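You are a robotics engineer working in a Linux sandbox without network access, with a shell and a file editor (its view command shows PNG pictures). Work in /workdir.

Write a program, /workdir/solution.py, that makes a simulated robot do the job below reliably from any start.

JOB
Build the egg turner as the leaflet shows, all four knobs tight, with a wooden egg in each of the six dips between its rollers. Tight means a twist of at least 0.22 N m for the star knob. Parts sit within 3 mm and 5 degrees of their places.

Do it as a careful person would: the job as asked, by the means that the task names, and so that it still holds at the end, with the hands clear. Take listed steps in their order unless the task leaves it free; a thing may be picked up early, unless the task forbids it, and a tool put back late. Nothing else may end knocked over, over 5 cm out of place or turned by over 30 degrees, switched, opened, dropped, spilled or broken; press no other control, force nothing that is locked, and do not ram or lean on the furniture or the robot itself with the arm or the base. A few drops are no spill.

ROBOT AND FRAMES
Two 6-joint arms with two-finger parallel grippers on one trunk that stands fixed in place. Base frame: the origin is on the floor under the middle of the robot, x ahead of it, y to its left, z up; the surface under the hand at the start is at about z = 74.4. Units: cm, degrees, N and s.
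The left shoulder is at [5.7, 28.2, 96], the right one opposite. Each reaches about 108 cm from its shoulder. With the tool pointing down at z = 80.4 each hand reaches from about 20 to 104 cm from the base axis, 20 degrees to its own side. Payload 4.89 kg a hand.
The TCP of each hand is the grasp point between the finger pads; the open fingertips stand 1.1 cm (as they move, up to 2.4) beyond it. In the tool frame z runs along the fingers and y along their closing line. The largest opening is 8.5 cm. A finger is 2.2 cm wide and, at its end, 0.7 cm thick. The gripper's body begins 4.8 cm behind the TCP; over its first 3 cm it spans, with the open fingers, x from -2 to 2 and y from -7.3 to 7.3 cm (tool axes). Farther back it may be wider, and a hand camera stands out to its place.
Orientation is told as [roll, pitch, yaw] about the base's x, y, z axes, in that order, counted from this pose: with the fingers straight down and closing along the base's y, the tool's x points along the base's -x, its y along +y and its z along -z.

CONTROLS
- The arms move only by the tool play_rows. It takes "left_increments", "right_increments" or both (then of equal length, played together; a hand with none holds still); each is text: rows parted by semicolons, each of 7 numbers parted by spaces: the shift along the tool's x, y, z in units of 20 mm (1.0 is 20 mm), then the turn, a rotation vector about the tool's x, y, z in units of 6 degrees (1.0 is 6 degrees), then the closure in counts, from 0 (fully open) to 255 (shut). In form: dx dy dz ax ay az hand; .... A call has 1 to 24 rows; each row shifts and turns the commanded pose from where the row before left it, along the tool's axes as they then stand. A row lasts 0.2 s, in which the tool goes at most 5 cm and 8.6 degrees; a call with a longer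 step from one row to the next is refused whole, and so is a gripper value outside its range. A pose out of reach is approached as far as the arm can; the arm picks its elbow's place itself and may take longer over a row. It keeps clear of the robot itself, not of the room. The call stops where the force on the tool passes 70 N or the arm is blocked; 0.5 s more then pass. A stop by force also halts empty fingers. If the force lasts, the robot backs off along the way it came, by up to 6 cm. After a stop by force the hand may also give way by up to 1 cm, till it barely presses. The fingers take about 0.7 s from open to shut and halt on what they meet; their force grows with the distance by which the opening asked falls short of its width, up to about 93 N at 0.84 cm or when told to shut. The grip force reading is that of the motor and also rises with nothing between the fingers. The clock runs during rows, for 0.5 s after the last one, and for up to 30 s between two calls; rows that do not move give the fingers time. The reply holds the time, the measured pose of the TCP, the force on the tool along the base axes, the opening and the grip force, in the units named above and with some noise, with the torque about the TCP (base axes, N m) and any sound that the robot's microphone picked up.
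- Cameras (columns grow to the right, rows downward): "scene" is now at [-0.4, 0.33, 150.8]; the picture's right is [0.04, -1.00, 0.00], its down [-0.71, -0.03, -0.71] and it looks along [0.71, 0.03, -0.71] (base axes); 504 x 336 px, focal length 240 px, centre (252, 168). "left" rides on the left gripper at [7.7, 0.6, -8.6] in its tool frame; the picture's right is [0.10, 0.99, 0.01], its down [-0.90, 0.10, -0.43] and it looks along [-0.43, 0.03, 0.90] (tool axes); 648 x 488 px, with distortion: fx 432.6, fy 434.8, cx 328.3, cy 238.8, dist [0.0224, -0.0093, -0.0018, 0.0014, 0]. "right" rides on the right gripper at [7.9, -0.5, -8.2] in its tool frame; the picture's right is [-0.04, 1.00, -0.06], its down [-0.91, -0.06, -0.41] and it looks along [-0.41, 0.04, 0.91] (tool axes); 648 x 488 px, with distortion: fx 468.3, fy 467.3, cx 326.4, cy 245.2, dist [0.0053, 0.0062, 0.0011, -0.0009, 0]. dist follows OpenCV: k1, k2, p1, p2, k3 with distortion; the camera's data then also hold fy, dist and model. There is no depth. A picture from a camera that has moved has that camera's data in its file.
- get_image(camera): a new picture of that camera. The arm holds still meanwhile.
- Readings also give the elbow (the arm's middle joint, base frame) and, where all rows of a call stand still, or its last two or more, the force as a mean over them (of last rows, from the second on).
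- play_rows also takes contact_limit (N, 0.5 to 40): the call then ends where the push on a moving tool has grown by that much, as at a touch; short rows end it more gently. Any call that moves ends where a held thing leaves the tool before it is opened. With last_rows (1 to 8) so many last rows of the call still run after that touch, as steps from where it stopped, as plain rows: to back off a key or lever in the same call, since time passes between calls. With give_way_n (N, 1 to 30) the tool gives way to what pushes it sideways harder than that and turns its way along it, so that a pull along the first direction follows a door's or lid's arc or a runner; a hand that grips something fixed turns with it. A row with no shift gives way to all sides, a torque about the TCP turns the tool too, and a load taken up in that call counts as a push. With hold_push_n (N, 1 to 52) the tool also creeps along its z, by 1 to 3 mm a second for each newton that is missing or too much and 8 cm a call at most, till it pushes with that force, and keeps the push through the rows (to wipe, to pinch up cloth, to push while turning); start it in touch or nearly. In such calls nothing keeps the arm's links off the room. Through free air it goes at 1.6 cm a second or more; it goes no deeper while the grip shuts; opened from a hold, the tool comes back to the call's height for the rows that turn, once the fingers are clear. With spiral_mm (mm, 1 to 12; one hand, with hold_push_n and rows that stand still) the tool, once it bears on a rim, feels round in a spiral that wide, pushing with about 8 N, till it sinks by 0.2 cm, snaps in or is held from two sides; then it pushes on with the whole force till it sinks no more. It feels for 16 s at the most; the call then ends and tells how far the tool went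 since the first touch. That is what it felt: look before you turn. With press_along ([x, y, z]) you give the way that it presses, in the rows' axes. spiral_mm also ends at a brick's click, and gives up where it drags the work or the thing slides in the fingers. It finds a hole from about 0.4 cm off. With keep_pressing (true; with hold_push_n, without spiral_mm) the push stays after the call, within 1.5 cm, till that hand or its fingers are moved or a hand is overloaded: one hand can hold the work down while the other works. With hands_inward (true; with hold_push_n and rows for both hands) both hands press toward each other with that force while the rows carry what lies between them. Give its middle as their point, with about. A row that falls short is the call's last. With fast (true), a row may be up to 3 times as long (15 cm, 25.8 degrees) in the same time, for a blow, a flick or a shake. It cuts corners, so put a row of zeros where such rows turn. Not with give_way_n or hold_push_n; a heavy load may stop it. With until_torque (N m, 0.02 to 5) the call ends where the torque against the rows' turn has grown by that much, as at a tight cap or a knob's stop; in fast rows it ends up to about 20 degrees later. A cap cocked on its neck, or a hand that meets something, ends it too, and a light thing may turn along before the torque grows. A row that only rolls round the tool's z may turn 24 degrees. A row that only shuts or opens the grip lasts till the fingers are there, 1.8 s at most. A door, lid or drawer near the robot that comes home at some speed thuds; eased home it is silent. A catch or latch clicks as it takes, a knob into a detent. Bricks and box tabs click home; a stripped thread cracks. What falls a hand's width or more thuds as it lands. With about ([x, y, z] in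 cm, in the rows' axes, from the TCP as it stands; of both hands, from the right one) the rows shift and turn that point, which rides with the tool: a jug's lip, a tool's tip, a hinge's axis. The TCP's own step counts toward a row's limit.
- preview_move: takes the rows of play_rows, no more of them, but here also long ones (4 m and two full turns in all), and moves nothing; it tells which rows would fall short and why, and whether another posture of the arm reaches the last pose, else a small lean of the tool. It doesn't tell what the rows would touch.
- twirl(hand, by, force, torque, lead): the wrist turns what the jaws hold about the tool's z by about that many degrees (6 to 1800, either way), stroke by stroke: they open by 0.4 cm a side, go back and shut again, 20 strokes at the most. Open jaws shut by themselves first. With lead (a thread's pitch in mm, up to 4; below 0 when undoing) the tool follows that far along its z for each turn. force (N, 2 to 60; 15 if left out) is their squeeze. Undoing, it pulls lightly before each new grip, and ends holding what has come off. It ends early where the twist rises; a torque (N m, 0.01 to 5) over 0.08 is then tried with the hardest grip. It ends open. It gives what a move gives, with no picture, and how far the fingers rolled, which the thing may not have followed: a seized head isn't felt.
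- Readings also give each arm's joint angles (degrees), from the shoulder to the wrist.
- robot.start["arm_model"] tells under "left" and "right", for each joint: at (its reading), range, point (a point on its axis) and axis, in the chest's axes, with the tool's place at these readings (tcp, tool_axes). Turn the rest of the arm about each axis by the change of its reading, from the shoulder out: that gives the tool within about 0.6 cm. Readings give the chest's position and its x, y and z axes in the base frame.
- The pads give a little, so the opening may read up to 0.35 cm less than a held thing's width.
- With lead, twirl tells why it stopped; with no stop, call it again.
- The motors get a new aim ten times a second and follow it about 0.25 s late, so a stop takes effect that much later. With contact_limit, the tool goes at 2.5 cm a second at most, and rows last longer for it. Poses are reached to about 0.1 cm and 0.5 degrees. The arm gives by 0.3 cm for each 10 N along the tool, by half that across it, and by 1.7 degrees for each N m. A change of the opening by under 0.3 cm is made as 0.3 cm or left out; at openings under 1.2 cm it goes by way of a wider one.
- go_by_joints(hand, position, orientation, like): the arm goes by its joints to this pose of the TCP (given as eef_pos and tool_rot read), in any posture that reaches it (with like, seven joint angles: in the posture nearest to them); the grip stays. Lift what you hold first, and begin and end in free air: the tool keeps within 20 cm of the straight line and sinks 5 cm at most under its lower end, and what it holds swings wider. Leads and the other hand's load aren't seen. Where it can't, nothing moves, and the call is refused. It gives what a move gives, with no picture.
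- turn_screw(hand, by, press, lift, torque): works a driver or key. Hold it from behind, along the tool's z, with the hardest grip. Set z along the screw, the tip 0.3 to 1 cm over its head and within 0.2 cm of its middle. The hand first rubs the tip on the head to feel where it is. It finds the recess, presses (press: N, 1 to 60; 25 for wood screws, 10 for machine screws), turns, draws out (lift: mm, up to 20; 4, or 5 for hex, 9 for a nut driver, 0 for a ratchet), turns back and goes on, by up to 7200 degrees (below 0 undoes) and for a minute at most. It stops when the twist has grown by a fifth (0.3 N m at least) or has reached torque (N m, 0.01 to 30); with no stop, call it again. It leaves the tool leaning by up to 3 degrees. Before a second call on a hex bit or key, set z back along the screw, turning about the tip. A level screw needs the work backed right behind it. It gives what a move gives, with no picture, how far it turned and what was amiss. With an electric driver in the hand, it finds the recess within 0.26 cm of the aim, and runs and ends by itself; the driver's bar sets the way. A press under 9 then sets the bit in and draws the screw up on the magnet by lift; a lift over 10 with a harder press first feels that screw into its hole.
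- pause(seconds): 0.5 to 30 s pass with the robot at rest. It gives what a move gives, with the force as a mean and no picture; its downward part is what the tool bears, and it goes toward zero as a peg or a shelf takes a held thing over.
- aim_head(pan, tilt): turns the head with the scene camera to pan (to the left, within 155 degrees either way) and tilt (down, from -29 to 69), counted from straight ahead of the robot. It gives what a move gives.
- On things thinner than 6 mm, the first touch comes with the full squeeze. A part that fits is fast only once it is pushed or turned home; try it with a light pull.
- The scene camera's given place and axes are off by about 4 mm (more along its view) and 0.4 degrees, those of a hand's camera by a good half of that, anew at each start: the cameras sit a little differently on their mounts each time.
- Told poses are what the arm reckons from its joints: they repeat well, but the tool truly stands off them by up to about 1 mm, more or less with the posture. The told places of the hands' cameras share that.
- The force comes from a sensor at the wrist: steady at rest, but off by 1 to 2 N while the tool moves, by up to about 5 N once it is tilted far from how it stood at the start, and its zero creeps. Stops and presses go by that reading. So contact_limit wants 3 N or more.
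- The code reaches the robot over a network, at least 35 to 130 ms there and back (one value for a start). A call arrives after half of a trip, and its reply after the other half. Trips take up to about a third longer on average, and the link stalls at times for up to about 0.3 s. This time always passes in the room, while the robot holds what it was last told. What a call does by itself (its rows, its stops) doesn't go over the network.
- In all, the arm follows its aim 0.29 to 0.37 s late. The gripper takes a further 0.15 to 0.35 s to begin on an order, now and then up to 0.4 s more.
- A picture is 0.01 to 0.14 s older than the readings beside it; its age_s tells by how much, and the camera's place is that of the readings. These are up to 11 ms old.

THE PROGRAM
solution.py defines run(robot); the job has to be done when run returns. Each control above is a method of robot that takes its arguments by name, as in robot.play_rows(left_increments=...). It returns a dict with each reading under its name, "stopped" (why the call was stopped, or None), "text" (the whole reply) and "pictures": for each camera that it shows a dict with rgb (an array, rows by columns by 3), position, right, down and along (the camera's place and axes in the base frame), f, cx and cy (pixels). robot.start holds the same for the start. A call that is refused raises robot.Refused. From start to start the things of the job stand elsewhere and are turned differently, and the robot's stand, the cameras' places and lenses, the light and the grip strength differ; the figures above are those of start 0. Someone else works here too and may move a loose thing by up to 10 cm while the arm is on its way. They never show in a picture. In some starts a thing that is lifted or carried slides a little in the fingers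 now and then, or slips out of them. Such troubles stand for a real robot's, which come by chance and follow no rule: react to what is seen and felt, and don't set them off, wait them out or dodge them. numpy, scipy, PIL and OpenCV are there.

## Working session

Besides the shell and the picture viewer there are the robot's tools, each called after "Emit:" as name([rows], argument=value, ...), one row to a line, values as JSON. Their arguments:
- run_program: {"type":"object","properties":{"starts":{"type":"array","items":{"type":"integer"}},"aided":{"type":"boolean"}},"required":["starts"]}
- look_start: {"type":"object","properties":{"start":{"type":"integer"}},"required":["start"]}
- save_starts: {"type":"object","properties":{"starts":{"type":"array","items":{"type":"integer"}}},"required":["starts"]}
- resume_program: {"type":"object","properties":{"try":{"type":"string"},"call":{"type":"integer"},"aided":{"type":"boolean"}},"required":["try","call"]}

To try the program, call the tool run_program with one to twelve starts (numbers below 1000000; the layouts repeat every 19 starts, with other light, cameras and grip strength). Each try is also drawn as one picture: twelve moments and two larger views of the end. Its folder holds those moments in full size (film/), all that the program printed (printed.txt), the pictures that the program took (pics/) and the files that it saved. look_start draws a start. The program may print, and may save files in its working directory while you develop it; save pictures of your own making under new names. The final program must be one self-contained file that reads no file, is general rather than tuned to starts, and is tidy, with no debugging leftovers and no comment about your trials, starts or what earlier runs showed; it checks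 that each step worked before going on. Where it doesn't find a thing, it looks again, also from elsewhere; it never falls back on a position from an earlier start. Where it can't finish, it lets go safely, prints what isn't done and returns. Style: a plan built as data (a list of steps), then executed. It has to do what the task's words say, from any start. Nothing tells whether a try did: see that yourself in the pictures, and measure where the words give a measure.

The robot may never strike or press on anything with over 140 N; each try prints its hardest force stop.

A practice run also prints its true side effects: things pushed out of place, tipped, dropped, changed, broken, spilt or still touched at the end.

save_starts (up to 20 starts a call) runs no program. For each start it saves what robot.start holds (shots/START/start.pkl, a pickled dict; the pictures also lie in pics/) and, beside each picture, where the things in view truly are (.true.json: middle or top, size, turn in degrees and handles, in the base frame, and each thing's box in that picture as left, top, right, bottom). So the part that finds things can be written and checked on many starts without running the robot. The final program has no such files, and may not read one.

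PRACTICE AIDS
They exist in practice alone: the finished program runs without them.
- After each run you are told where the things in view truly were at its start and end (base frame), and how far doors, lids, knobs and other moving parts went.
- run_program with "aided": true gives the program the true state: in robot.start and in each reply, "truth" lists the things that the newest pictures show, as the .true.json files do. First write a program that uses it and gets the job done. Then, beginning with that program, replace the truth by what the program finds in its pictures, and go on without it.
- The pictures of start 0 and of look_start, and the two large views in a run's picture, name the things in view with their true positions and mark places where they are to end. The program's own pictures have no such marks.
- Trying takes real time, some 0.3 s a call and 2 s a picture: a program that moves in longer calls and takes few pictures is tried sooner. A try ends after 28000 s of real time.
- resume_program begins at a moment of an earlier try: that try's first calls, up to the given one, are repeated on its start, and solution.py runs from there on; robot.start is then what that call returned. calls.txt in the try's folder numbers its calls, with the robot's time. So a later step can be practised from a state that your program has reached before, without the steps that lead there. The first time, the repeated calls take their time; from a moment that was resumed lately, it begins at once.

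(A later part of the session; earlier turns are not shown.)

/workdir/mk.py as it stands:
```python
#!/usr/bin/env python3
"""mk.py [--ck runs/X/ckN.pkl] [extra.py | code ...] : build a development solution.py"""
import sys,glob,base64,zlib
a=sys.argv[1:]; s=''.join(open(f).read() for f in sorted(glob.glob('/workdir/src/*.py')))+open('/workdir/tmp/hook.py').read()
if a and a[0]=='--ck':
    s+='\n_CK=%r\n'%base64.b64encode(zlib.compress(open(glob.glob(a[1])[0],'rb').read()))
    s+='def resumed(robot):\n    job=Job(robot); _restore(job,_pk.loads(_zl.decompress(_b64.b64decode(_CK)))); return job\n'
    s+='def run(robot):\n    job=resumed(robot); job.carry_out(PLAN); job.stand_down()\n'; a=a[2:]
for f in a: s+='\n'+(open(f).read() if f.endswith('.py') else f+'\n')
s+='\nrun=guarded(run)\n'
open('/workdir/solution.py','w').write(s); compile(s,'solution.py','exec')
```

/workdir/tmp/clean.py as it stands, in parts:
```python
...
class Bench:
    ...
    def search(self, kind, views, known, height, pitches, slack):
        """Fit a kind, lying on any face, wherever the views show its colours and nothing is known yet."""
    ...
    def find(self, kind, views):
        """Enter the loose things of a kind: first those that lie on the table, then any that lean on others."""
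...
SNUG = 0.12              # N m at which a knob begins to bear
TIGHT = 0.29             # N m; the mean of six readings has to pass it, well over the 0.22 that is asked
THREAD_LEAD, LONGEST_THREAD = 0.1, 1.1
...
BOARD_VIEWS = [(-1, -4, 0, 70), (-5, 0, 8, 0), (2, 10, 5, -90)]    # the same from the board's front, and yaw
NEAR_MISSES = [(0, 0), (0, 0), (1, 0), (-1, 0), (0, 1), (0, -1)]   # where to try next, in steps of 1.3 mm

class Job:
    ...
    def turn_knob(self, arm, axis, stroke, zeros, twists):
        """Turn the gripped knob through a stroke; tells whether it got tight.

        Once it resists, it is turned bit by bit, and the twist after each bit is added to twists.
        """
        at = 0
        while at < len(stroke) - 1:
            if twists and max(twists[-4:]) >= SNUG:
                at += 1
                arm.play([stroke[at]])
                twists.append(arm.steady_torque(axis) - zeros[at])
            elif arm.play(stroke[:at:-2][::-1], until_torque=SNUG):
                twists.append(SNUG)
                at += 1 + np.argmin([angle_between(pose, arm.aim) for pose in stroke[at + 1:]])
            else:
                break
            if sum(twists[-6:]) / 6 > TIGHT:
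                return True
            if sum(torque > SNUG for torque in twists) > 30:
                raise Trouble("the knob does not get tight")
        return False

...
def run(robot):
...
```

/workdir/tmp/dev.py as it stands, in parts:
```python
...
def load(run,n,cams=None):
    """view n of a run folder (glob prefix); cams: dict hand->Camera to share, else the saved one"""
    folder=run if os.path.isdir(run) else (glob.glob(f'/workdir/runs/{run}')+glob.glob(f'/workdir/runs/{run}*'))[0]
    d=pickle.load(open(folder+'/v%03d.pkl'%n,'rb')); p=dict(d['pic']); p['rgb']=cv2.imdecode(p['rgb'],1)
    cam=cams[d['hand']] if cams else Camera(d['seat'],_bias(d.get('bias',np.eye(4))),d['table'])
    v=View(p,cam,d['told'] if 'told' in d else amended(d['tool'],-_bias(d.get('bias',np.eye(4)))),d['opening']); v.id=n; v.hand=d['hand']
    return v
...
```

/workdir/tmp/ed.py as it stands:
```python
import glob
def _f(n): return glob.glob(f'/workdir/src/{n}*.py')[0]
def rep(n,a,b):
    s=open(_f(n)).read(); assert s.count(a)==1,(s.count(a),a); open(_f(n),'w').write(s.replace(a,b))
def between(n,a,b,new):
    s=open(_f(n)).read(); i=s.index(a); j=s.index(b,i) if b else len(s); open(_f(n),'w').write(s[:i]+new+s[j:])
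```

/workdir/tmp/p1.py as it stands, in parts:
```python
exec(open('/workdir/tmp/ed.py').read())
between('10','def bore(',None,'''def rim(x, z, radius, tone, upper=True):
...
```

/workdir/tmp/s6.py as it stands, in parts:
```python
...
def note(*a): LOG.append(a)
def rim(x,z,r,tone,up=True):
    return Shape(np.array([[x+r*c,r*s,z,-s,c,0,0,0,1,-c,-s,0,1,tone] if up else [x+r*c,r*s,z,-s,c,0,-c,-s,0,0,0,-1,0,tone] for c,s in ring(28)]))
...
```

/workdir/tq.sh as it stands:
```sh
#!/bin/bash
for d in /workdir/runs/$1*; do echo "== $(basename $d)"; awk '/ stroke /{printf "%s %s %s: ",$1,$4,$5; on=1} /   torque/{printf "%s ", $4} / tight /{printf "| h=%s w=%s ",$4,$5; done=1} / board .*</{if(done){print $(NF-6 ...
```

View /workdir/tmp/a.png

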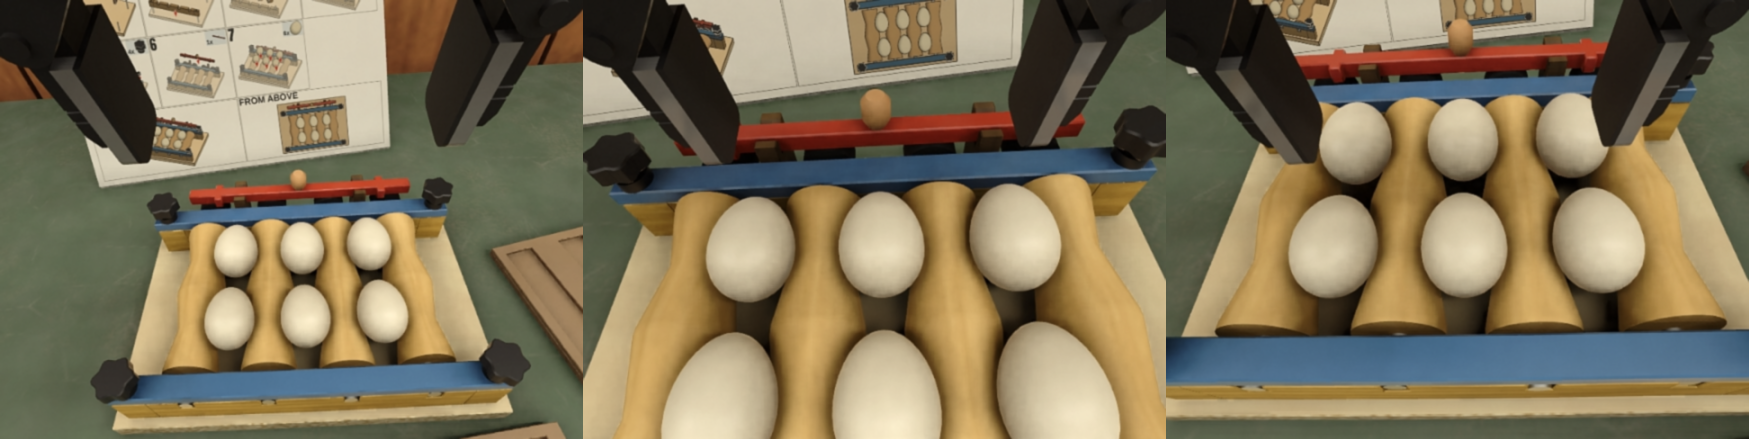

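```bash
cd /workdir && grep -E " stroke | tight " runs/042_start186/printed.txt runs/042_start185/printed.txt | cut -c1-200; c=$(grep " tight " runs/042_start186/printed.txt | sed -n 3p | cut -d' ' -f1); grep -B48 -A3 "^$c " runs/042_start186/log.txt | cut -c1-200
```

```text
runs/042_start186/printed.txt:c332 v67 stroke left 9 <-0.36 0.00 3.41 | 0.00 -12.00 0.00> -0.08 0.59
runs/042_start186/printed.txt:c549 v69 tight -0.06 2.52 0.01 [-0.00 -0.01 -0.01]
runs/042_start186/printed.txt:c598 v76 stroke left 25 <0.00 0.00 3.45 | 0.00 0.00 0.00> -1.68 0.86
runs/042_start186/printed.txt:c744 v78 tight 0.21 2.52 -0.00 [0.02 0.02 0.02 0.01 0.02 0.01 0.03]
runs/042_start186/printed.txt:c812 v88 stroke right 9 <-0.44 0.77 3.27 | 0.00 -30.00 -60.00> 0.86 0.72
runs/042_start186/printed.txt:c1025 v90 tight 0.07 2.52 0.00 [0.08 -0.06 -0.18]
runs/042_start186/printed.txt:c1159 v112 stroke right 25 <-0.09 -0.16 3.44 | 0.00 -6.00 60.00> -1.58 0.63
runs/042_start186/printed.txt:c1295 v114 tight -0.02 2.52 0.02 [0.02 0.02 0.00 0.00 -0.02 0.00 0.01]
runs/042_start185/printed.txt:c350 v70 stroke left 25 <0.18 -0.00 3.38 | 0.00 -6.00 180.00> -1.36 0.73
runs/042_start185/printed.txt:c499 v72 tight 0.03 2.45 -0.02 [0.02 0.03 0.03 0.02 0.02 0.02 0.02]
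runs/042_start185/printed.txt:c543 v79 stroke left 25 <0.00 0.00 3.39 | 0.00 0.00 60.00> -1.77 0.62
runs/042_start185/printed.txt:c688 v81 tight -0.08 2.45 0.01 [0.00 0.01 0.00 0.00 0.00 0.01 0.01]
runs/042_start185/printed.txt:c785 v104 stroke right 9 <-0.71 0.00 3.26 | 0.00 -24.00 0.00> 0.27 0.71
runs/042_start185/printed.txt:c1049 v106 tight -0.00 2.45 -0.03 [0.01 0.09 0.13]
runs/042_start185/printed.txt:c1092 v113 stroke right 25 <0.00 0.00 3.39 | 0.00 0.00 60.00> -1.75 0.75
runs/042_start185/printed.txt:c1238 v115 tight 0.05 2.45 0.00 [0.01 -0.00 0.01 0.01 -0.01 0.02 0.01]
c977 1636.0 play_ r 8 until=0.12 [98.20 -6.38 83.58] [0.30 -30.00 -25.20] F [1.10 1.30 1.60] T [-0.41 -0.02 -0.10] w 2.52 57.6 other [0.80 0.10 14.60] 
c978 1637.5 play_ r 1 [98.18 -6.40 83.54] [0.50 -29.40 -25.40] F [1.61 1.14 1.06] T [-0.14 0.27 -0.11] w 3.76 0.2 other [0.20 0.30 15.00] 
c979 1639.3 play_ r 5 fast=True [98.26 -7.29 83.57] [0.60 -30.30 34.70] F [2.30 0.60 -0.80] T [-0.06 0.24 0.09] w 3.76 0.0 other [4.10 -0.70 14.50] 
c980 1641.0 play_ r 1 [98.35 -7.40 83.59] [0.00 -30.10 34.80] F [5.60 -1.20 0.40] T [-0.04 0.22 0.05] w 2.48 56.3 other [-0.50 1.70 14.70] 
c981 1643.4 play_ r 8 until=0.12 [98.24 -6.45 83.56] [0.10 -30.00 -25.00] F [0.00 -1.80 0.00] T [-0.06 0.11 -0.06] w 2.48 70.3 other [0.10 0.50 14.50] 
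c982 1644.7 play_ r 1 [98.20 -6.35 83.62] [0.60 -29.80 -25.30] F [1.42 0.26 0.04] T [-0.12 0.21 -0.09] w 3.76 0.0 other [0.20 0.70 14.20] 
c983 1646.4 play_ r 5 fast=True [98.31 -7.26 83.64] [0.20 -30.00 35.00] F [1.50 0.80 -0.60] T [-0.11 0.16 0.04] w 3.76 0.0 other [-0.40 1.70 14.30] 
c984 1648.0 play_ r 1 [98.31 -7.44 83.55] [0.10 -30.00 35.00] F [3.10 -1.90 0.70] T [-0.13 0.21 0.05] w 2.48 57.0 other [0.30 0.70 14.50] 
c985 1650.3 play_ r 8 until=0.12 [98.26 -6.47 83.52] [0.10 -30.00 -24.70] F [4.70 0.40 2.00] T [-0.18 0.29 -0.12] w 2.48 57.3 other [0.40 0.30 14.90] 
c986 1651.5 play_ r 1 [98.23 -6.47 83.47] [0.20 -30.00 -25.30] F [2.70 0.87 0.98] T [-0.13 0.30 -0.12] w 3.76 0.1 other [0.50 0.60 14.70] 
c987 1653.2 play_ r 5 fast=True [98.30 -7.30 83.60] [0.20 -30.10 34.90] F [1.70 0.60 -0.40] T [-0.09 0.20 0.06] w 3.76 0.0 other [0.10 1.70 15.00] 
c988 1654.7 play_ r 1 [98.32 -7.43 83.52] [0.10 -30.10 35.00] F [2.80 -2.00 -0.10] T [-0.07 0.09 0.06] w 2.48 56.3 other [0.20 1.00 14.80] 
c989 1657.2 play_ r 8 until=0.12 [98.24 -6.43 83.51] [0.20 -29.80 -25.10] F [3.60 -2.30 1.90] T [0.57 0.78 0.09] w 2.48 56.5 other [0.90 1.90 14.30] 
c990 1658.6 play_ r 1 [98.20 -6.42 83.45] [0.20 -29.90 -25.10] F [2.70 1.25 1.03] T [-0.19 0.36 -0.16] w 3.76 0.0 other [1.00 1.60 14.80] 
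c991 1660.3 play_ r 5 fast=True [98.30 -7.28 83.52] [0.30 -30.10 34.80] F [1.60 0.10 -1.00] T [0.00 0.15 0.08] w 3.76 0.1 other [0.20 1.90 14.60] 
c992 1662.5 play_ r 1 [98.32 -7.38 83.49] [0.30 -30.10 34.80] F [1.10 -3.60 1.40] T [0.83 1.11 0.37] w 2.48 70.0 other [-0.60 2.10 15.70] 
c993 1663.9 play_ r 8 until=0.12 [98.17 -7.10 83.48] [0.20 -30.10 14.40] F [3.70 -2.00 -0.70] T [0.02 -0.73 -0.48] w 2.48 70.1 other [1.60 -0.20 14.40] row 5 (right hand): the torque grew by the amoun
c994 1664.9 play_ r 1 [98.09 -7.09 83.48] [0.10 -30.20 11.60] F [2.10 -0.20 2.60] T [-0.50 1.19 0.48] w 2.48 69.9 other [3.00 1.30 14.50] 
c995 1665.9 pause r 1 [98.08 -7.08 83.48] [0.00 -30.20 11.10] F [1.15 -0.03 1.47] T [-0.10 -0.40 0.24] w 2.48 69.9 other [2.20 1.30 14.70] 
c996 1667.0 pause r 1 [98.09 -7.07 83.48] [0.00 -30.20 11.00] F [1.54 0.49 1.86] T [-0.71 0.94 -0.22] w 2.48 69.5 other [1.80 1.10 14.40] 
c997 1668.0 pause r 1 [98.10 -7.08 83.48] [0.00 -30.20 10.90] F [1.23 0.64 1.67] T [-0.24 -0.36 0.17] w 2.48 70.2 other [1.80 1.20 14.70] 
c998 1668.9 play_ r 1 [98.10 -7.04 83.48] [-0.10 -30.10 8.20] F [-1.10 0.30 3.50] T [-0.41 1.34 0.52] w 2.48 69.9 other [2.40 1.10 14.50] 
c999 1670.0 pause r 1 [98.09 -7.04 83.48] [-0.20 -30.10 7.60] F [0.69 0.43 1.81] T [-0.13 -0.41 0.19] w 2.52 69.8 other [2.60 0.60 14.60] 
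c1000 1671.0 pause r 1 [98.08 -7.04 83.48] [-0.20 -30.10 7.50] F [1.03 0.65 1.88] T [0.20 0.45 0.55] w 2.48 70.4 other [3.10 1.30 14.00] 
c1001 1672.0 pause r 1 [98.09 -7.00 83.49] [-0.20 -30.20 7.50] F [1.38 1.02 1.94] T [-0.21 1.36 0.22] w 2.48 70.1 other [2.10 1.10 14.80] 
c1002 1673.3 play_ r 1 [98.08 -6.93 83.47] [-0.20 -30.00 4.20] F [-2.40 -0.90 3.30] T [-0.46 0.38 0.54] w 2.52 70.3 other [2.70 1.30 14.20] 
c1003 1674.3 pause r 1 [98.09 -6.92 83.47] [-0.10 -30.00 3.80] F [0.35 0.22 2.13] T [-0.07 -0.09 0.54] w 2.52 70.3 other [3.00 1.50 14.00] 
c1004 1675.4 pause r 1 [98.10 -6.92 83.47] [-0.10 -30.10 3.60] F [0.89 0.90 2.23] T [-0.79 0.94 -0.10] w 2.52 69.6 other [2.10 1.20 14.60] 
c1005 1676.4 pause r 1 [98.11 -6.93 83.47] [0.00 -30.10 3.40] F [0.76 0.67 1.99] T [-0.79 0.97 0.04] w 2.52 69.7 other [2.20 1.10 14.70] 
c1006 1677.3 play_ r 1 [98.05 -6.90 83.46] [-0.10 -30.20 0.60] F [-3.10 -1.00 0.40] T [0.12 -0.60 0.70] w 2.52 70.5 other [2.80 1.50 14.10] 
c1007 1678.4 pause r 1 [98.05 -6.89 83.46] [-0.20 -30.20 0.20] F [-0.05 0.00 2.06] T [-0.70 1.31 0.10] w 2.52 70.2 other [2.60 1.30 14.80] 
c1008 1679.4 pause r 1 [98.05 -6.89 83.46] [-0.20 -30.20 0.00] F [0.14 1.02 2.21] T [-0.76 1.34 0.00] w 2.52 69.9 other [2.50 1.10 14.90] 
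c1009 1680.5 pause r 1 [98.05 -6.89 83.46] [-0.20 -30.20 0.00] F [0.74 1.25 2.02] T [-0.76 1.32 -0.03] w 2.52 70.1 other [2.40 1.10 14.90] 
c1010 1681.4 play_ r 1 [98.03 -6.86 83.47] [-0.30 -30.20 -3.10] F [0.80 -0.90 4.40] T [-0.54 1.41 0.52] w 2.52 69.9 other [2.40 1.80 14.40] 
c1011 1682.4 pause r 1 [98.05 -6.83 83.47] [-0.40 -30.10 -3.60] F [-0.08 -0.43 2.11] T [-0.84 1.47 0.01] w 2.52 70.2 other [3.00 1.90 14.80] 
c1012 1683.5 pause r 1 [98.04 -6.84 83.47] [-0.30 -30.10 -3.70] F [0.68 1.13 1.85] T [-0.72 0.55 0.03] w 2.52 69.9 other [2.50 1.30 14.60] 
c1013 1684.5 pause r 1 [98.02 -6.85 83.47] [-0.20 -30.10 -3.80] F [1.24 0.83 2.06] T [-0.60 0.63 0.07] w 2.52 69.8 other [2.40 1.50 14.60] 
c1014 1685.5 play_ r 1 [98.05 -6.76 83.49] [-0.30 -30.20 -6.40] F [1.10 0.20 0.50] T [0.21 -0.89 0.76] w 2.52 69.9 other [3.00 2.00 14.10] 
c1015 1686.5 pause r 1 [98.08 -6.74 83.49] [-0.30 -30.10 -7.10] F [-0.48 0.44 2.63] T [0.02 -0.87 0.81] w 2.52 71.0 other [3.40 2.10 13.70] 
c1016 1687.5 pause r 1 [98.09 -6.73 83.49] [-0.10 -30.10 -7.40] F [0.04 0.82 2.45] T [0.16 -0.95 0.79] w 2.52 70.6 other [3.50 2.30 13.90] 
c1017 1688.6 pause r 1 [98.10 -6.74 83.48] [-0.10 -30.10 -7.50] F [0.46 1.30 2.28] T [-0.56 0.84 0.10] w 2.52 70.5 other [2.90 1.10 14.60] 
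c1018 1689.5 play_ r 1 [98.03 -6.71 83.48] [-0.20 -30.30 -10.30] F [-2.90 -0.40 4.00] T [-0.51 0.88 0.51] w 2.52 70.5 other [2.80 1.90 14.30] 
c1019 1690.5 pause r 1 [98.04 -6.70 83.44] [-0.30 -30.20 -10.90] F [-0.20 -0.06 2.00] T [-0.84 1.48 -0.03] w 2.52 70.4 other [2.70 2.40 14.70] 
c1020 1691.6 pause r 1 [98.04 -6.70 83.44] [-0.30 -30.30 -11.00] F [0.42 0.29 2.15] T [-0.83 1.56 -0.18] w 2.52 69.8 other [2.20 1.90 14.60] 
c1021 1692.6 pause r 1 [98.04 -6.71 83.44] [-0.30 -30.20 -11.10] F [0.24 1.10 2.27] T [-0.79 1.48 -0.19] w 2.52 70.6 other [2.70 2.00 14.70] 
c1022 1693.6 play_ r 1 [98.06 -6.68 83.44] [-0.30 -29.90 -14.10] F [1.50 1.00 0.90] T [-0.38 0.57 0.79] w 2.52 70.0 other [3.00 1.40 14.30] 
c1023 1694.6 pause r 1 [98.07 -6.67 83.44] [-0.30 -29.80 -14.80] F [-0.81 1.10 1.63] T [-0.49 0.76 0.18] w 2.52 70.7 other [3.40 1.70 13.90] 
c1024 1695.7 pause r 1 [98.08 -6.68 83.44] [-0.30 -29.80 -15.00] F [-0.50 1.46 0.89] T [0.20 -1.10 0.79] w 2.52 69.9 other [3.20 1.80 13.80] 
c1025 1696.7 pause r 1 [98.09 -6.68 83.44] [-0.20 -29.90 -15.20] F [-0.16 1.05 1.07] T [0.24 -0.98 0.72] w 2.52 70.2 other [3.00 1.50 14.00] 
c1026 1698.0 play_ r 1 [98.09 -6.60 83.45] [-0.20 -29.90 -15.70] F [1.20 1.12 0.49] T [-0.14 0.31 -0.11] w 3.76 0.0 other [2.90 0.80 14.30] 
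c1027 1699.5 play_ r 4 [98.14 -6.63 87.41] [-0.20 -29.80 -15.70] F [1.60 0.60 -0.10] T [-0.11 0.21 -0.08] w 3.76 0.1 other [2.90 1.00 14.10] 
c1028 1701.1 play_ r 4 [98.11 -6.65 92.42] [-0.20 -29.90 -15.70] F [1.80 1.40 0.40] T [-0.19 0.27 -0.13] w 8.52 0.0 other [3.10 1.00 14.30] 
```

```bash
cd /workdir && python3 - <<'EOF'
import pickle,glob
for s in (172,174,175,176,178,181,182,184,185,186):
    f=sorted(glob.glob('/workdir/runs/042_start%d/v*.pkl'%s))[-1]
    d=pickle.load(open(f,'rb'))
    b=[t for t in d['truth'] if 'board' in t['name']]
    y=b[0]['yaw'] if b else None
    print(s,y,[(round((t['yaw']-y+90)%180-90),t.get('tilt')) for t in d['truth'] if 'wooden egg' in t.get('name','')])
EOF
grep skew runs/042_start176/printed.txt runs/042_start178/printed.txt runs/042_start186/printed.txt | cut -d: -f2 | cut -c1-90
```

```text
172 -96.0 [(1, 4), (1, 1), (-2, 9), (1, 8), (0, 6), (0, 6)]
174 97.0 [(0, 1), (0, 8), (0, 2), (-2, 10), (0, 1), (-1, 5)]
175 -88.0 [(-1, 5), (0, 16), (-1, 4), (0, 6), (-1, 5), (0, 10)]
176 -87.0 [(-1, 30), (-1, 11), (-5, 17), (2, 3), (-1, 1), (1, 6)]
178 87.0 [(0, 5), (2, 5), (1, 8), (1, 17), (-4, 16), (3, 14)]
181 -89.0 [(0, 4), (1, 4), (0, 18), (0, 5), (-1, 7), (-1, 3)]
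182 -85.0 [(1, 7), (0, 3), (0, 13), (1, 6), (1, 8), (0, 4)]
184 -93.0 [(-1, 5), (-2, 3), (-1, 3), (0, 4), (0, 5), (2, 2)]
185 98.0 [(-1, 5), (2, 2), (-1, 2), (2, 6), (-1, 5), (1, 5)]
186 -87.0 [(5, 18), (5, 31), (1, 1), (-1, 2), (0, 4), (-1, 10)]
c1320 v143 skew [-6.20 2.32] left -0.21 <-0.52 0.00 2.54 | 0.00 -6.00 0.00> 1.18
c1323 v144 skew [-6.20 -4.68] left -1.34 <-0.52 0.00 2.54 | 0.00 -6.00 0.00> 0.62
c1326 v145 skew [0 2.32] left 2.74 <-0.52 0.00 2.54 | 0.00 -6.00 0.00> 1.33
c1336 v146 skew [0 2.32] left 0.79 <-0.52 0.00 2.54 | 0.00 -6.00 0.00> 1.32
c1339 v147 skew [0 -4.68] left -3.78 <-0.52 0.00 2.54 | 0.00 -6.00 0.00> 0.73
c1349 v148 skew [0 -4.68] left -3.98 <-0.52 0.00 2.54 | 0.00 -6.00 0.00> 0.96
c1359 v149 skew [0 -4.68] left -3.39 <-0.52 0.00 2.54 | 0.00 -6.00 0.00> 0.98
c1369 v150 skew [0 -4.68] left -2.71 <-0.52 0.00 2.54 | 0.00 -6.00 0.00> 0.87
c1373 v151 skew [6.20 2.32] right 1.69 <-0.25 0.00 2.44 | 0.00 0.00 0.00> 1.32
c1376 v152 skew [6.20 -4.68] right -0.54 <-0.52 0.00 2.54 | 0.00 -6.00 0.00> 0.79
c1376 v145 skew [6.20 -4.68] left 3.20 <-0.24 0.00 2.46 | 0.00 0.00 0.00> 1.14
c1387 v146 skew [6.20 -4.68] left 0.59 <0.03 -0.00 2.55 | 0.00 -6.00 180.00> 0.82
c1390 v147 skew [6.20 2.32] left 0.68 <-0.24 0.00 2.46 | 0.00 0.00 180.00> 0.72
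c1393 v148 skew [0 -4.68] left 2.62 <0.03 -0.00 2.55 | 0.00 -6.00 180.00> 0.93
c1396 v149 skew [0 2.32] left -2.81 <-0.24 0.00 2.46 | 0.00 0.00 180.00> 1.04
c1406 v150 skew [0 2.32] left -0.65 <-0.24 0.00 2.46 | 0.00 0.00 180.00> 1.00
c1410 v151 skew [-6.20 -4.68] right -1.38 <0.03 -0.00 2.55 | 0.00 -6.00 180.00> 0.87
c1413 v152 skew [-6.20 2.32] right 1.42 <-0.51 0.00 2.55 | 0.00 6.00 180.00> 1.05
c1598 v179 skew [-6.20 2.32] left -5.04 <-0.51 0.00 2.55 | 0.00 -6.00 0.00> 0.85
c1608 v180 skew [-6.20 2.32] left -2.04 <-0.51 0.00 2.55 | 0.00 -6.00 0.00> 0.89
c1611 v181 skew [-6.20 -4.68] left -3.50 <-0.51 0.00 2.55 | 0.00 -6.00 0.00> 1.27
c1621 v182 skew [-6.20 -4.68] left -0.03 <-0.51 0.00 2.55 | 0.00 -6.00 0.00> 0.88
c1624 v183 skew [0 2.32] left -1.05 <-0.80 0.00 2.63 | 0.00 -12.00 0.00> 0.99
c1627 v184 skew [0 -4.68] left -1.25 <-0.51 0.00 2.55 | 0.00 -6.00 0.00> 0.89
c1631 v185 skew [6.20 2.32] right 0.12 <-0.80 0.00 2.63 | 0.00 -12.00 0.00> 1.19
c1634 v186 skew [6.20 -4.68] right 1.10 <-0.51 0.00 2.55 | 0.00 -6.00 0.00> 1.23
```

```bash
cd /workdir && sed -i "s/^M=.*/M={'new':strip_shape()}/" tmp/s6.py && time python3 tmp/s6.py | tail -60
```

```text
Traceback (most recent call last):
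  File "/workdir/tmp/s6.py", line 14, in <module>
    M={'new':strip_shape()}
             ~~~~~~~~~~~^^
  File "<string>", line 728, in strip_shape
TypeError: rim() got an unexpected keyword argument 'upper'

real	0m0.344s
user	0m0.485s
sys	0m0.048s
```

```bash
cd /workdir && python3 - <<'EOF'
s=open('tmp/s6.py').read()
i=s.find('def rim('); j=s.index("M={'new'")
if i>=0: open('tmp/s6.py','w').write(s[:i]+s[j:])
EOF
diff -r tmp/src_v9 src; time python3 tmp/s6.py | tail -60
```

```text
diff -r tmp/src_v9/10_shapes.py src/10_shapes.py
131,132c131,132
< def bore(x, low, high, radius, tone):
<     """The rims of an upright hole; of a deep, dark one only the upper rim shows."""
---
> def rim(x, z, radius, tone, upper=True):
>     """The upper or the lower rim of an upright hole."""
135,137c135,136
<         rows.append([x + radius * c, radius * s, high, -s, c, 0, 0, 0, 1, -c, -s, 0, tone == BORE, tone])
<         if tone != BORE:
<             rows.append([x + radius * c, radius * s, low, -s, c, 0, -c, -s, 0, 0, 0, -1, False, tone])
---
>         faces = (0, 0, 1, -c, -s, 0) if upper else (-c, -s, 0, 0, 0, -1)
>         rows.append([x + radius * c, radius * s, z, -s, c, 0, *faces, upper, tone])
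diff -r tmp/src_v9/40_parts.py src/40_parts.py
31c31
<     return sum((bore(x, 0.1, 3.5, 0.372, BORE) for x in (-STUD_X, STUD_X)), shape)
---
>     return sum((rim(x, 3.5, 0.372, BORE) for x in (-STUD_X, STUD_X)), shape)
35,39c35,39
<     shape = prism(oblong(14.81, 0.895), 0.05, 1.07, BLUE) + block(0.42 - STUD_X, STUD_X - 0.42, -0.86, 0.86, 0.05, 1.07)
<     for half in (turn(), turn(yaw=180)):
<         shape += (block(-14.77, 14.77, 0.42, 0.86, 0.05, 1.07) + block(STUD_X + 0.42, 14.77, -0.86, 0.86, 0.05, 1.07)
<                   + bore(STUD_X, 0.25, 0.92, 0.388, BLUE)).moved(half)
<     return shape
---
>     half = (block(-14.77, 14.77, 0.42, 0.86, 0.05, 1.0) + block(STUD_X + 0.42, 14.77, -0.86, 0.86, 0.05, 1.0)
>             + rim(STUD_X, 1.1, 0.478, PLAIN) + rim(STUD_X, 0.98, 0.383, PLAIN)
>             + rim(STUD_X, 0.085, 0.383, PLAIN, upper=False))
>     return (prism(oblong(14.81, 0.897), 0.05, 1.07, BLUE) + block(0.42 - STUD_X, STUD_X - 0.42, -0.86, 0.86, 0.05, 1.0)
>             + half + half.moved(turn(yaw=180)))
diff -r tmp/src_v9/70_job.py src/70_job.py
366a367
>             self.misses.append(transfer.taking.tools[0])
155  -7 -12 M |  .02  .02  .02 s.98 ..X.
173  -6 -12 M | -.10 -.05 -.01 s.92 .XXX
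173  -6 -12 M | -.12 -.00 -.02 s.88 .XXX
174  -7 -12 M |  .06  .08  .01 s.83 ...X
127   6  -6   | -.01 -.02 -.01 s.89 ...X
168  -6  -6   |  .06  .01  .00 s.86 ...X
172   6  -6   |  .04 -.02 -.01 s.95 ..X.
118  -6   0 M | -.07 -.11 -.01 s.93 ....
158  -6   0   | -.08 -.03 -.00 s.98 X.XX
169   6   0   | -.06  .02 -.01 s.95 ...X
134   5   6   |  .02  .00  .00 s.88 ...X
129  13 -24   | -.06  .01  .02 s.83 XXXX
167  13 -24   |  .00 -.05 -.01 s.92 XXXX
186  13 -24   |  .05 -.02 -.03 s.90 XXXX
126 -13 -18 M |  .11  .03  .04 s.96 XXXX
140 -13 -18 M |  .04  .03  .01 s.93 XXXX
159 -13 -18 M |  .03  .01  .01 s.95 XXXX
164 -12 -12 M |  .10 -.01  .02 s.94 ..XX
178 -12 -12 M |  .06  .01  .02 s.96 ..XX
114 -12   0   | -.14 -.03 -.01 s.91 ...X
118 -13   0   | -.06 -.08 -.00 s.80 ..XX
120 -13   0   |  .03 -.03 -.00 s.91 ..X.
128 -12   0   | -.00 -.04 -.00 s.90 ..X.
132 -12   0 M |  .04 -.03 -.00 s.89 ..X.
117 -14   0   | -.04  .01 -.01 s.91 ..X.
134  12   0 M | -.05  .01  .00 s.96 ....
140 -12   0   | -.09 -.01 -.01 s.96 ...X
142 -13   0 M | -.00  .03  .00 s.94 ....
143  12   0   |  .01  .02 -.00 s.92 ..XX
152  12   0   |  .09 -.00 -.01 s.95 ..X.
154 -13   0   |  .02 -.03 -.01 s.93 ..X.
154 -13   0   | -.08 -.01 -.01 s.88 ...X
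155 -14   0   | -.06  .01 -.01 s.91 ..XX
158 -13   0 M | -.05 -.03 -.00 s.84 ....
160 -13   0   | -.05 -.01 -.01 s.92 ...X
169  13   0   | -.21 -.00  .03 s.87 .XXX
170 -12   0   | -.03  .01 -.00 s.94 ..X.
172  12   0 M | -.12 -.01  .01 s.96 ...X
178 -12   0   | -.10  .03 -.01 s.95 ...X
180 -13   0   |  .06  .04 -.00 s.98 ..X.
180 -13   0   | -.01  .00 -.00 s.89 ..X.
181 -12   0   |  .01  .01  .00 s.94 ..X.
182  12   0   | -.02 -.02 -.00 s.91 ...X
184 -12   0   | -.05  .00 -.00 s.95 ..XX
185 -12   0   |  .06  .02  .00 s.93 ..X.
new mean [-0.012 -0.002 -0.     0.921] std [0.062 0.03  0.011 0.042] big 11 lost [ 7  9 29 28] 89
real	0m32.025s
user	0m31.961s
sys	0m0.160s
```

```bash
cd /workdir && cat > tmp/p2.py <<'EOF'
exec(open('/workdir/tmp/ed.py').read())
rep('70',"NEAR_MISSES = [(0, 0), (0, 0), (1, 0), (-1, 0), (0, 1), (0, -1)]   # where to try next, in steps of 1.3 mm",
 "NEAR_MISSES = [(0, 0), (0, 0), (1, 0), (-1, 0), (0, 1), (0, -1), (2, 0), (-2, 0)]  # where to try, in steps of 1.3 mm")
rep('70',"TIGHT = 0.29             # N m; the mean of six readings has to pass it, well over the 0.22 that is asked",
 "TIGHT = 0.25             # N m; the mean of the last six twists, less its error, has to pass it")
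rep('70','''            if sum(twists[-6:]) / 6 > TIGHT:
''','''            last = np.r_[np.zeros(6), twists][-6:]
            if last.mean() - last.std() / np.sqrt(len(last)) > TIGHT:
''')
EOF
python3 tmp/p2.py; ./fin.py tmp/clean.py | grep -v "unused self"; ./mk.py; grep -n "TIGHT\|NEAR_MISSES" solution.py
python3 - <<'EOF'
import subprocess,re,numpy as np
t=subprocess.run(['/workdir/tq.sh','042'],capture_output=True,text=True).stdout
more=0;early=0;n=0
for l in t.split('\n'):
    m=re.search(r': (.*?) \|',l)
    if not m: continue
    v=[.12 if a=='stop' else float(a) for a in m[1].split()]; n+=1
    f=lambda k:(lambda a:a.mean()-a.std()/6**.5)(np.r_[np.zeros(6),v[:k]][-6:])
    if f(len(v))<=.25: more+=1; print('more',v[-6:])
    if f(len(v)-1)>.25: early+=1; print('early',v[-7:-1])
print(n,more,early)
EOF
```

```text
1917 lines
1324:TIGHT = 0.25             # N m; the mean of the last six twists, less its error, has to pass it
1333:NEAR_MISSES = [(0, 0), (0, 0), (1, 0), (-1, 0), (0, 1), (0, -1), (2, 0), (-2, 0)]  # where to try, in steps of 1.3 mm
1674:        for x, y in 0.13 * np.array(NEAR_MISSES):
1742:            if last.mean() - last.std() / np.sqrt(len(last)) > TIGHT:
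more [0.15, 0.44, 0.23, 0.28, 0.15, 0.6]
more [0.18, 0.31, 0.22, 0.3, 0.52, 0.23]
more [0.07, 0.08, 0.33, 0.41, 0.53, 0.48]
more [0.15, 0.02, 0.4, 0.38, 0.43, 0.46]
early [0.24, 0.21, 0.23, 0.3, 0.38, 0.38]
more [0.09, 0.12, 0.17, 0.56, 0.4, 0.43]
more [0.11, 0.12, 0.12, 0.61, 0.47, 0.64]
more [0.19, 0.17, 0.21, 0.26, 0.41, 0.52]
more [0.04, 0.1, 0.59, 0.41, 0.38, 0.38]
more [0.47, -0.08, 0.53, 0.28, 0.44, 0.26]
more [-0.21, 0.22, 0.44, 0.44, 0.5, 0.53]
more [0.23, 0.1, 0.12, 0.68, -0.01, 0.71]
more [0.15, 0.19, 0.4, 0.06, 0.44, 0.61]
44 12 1
```

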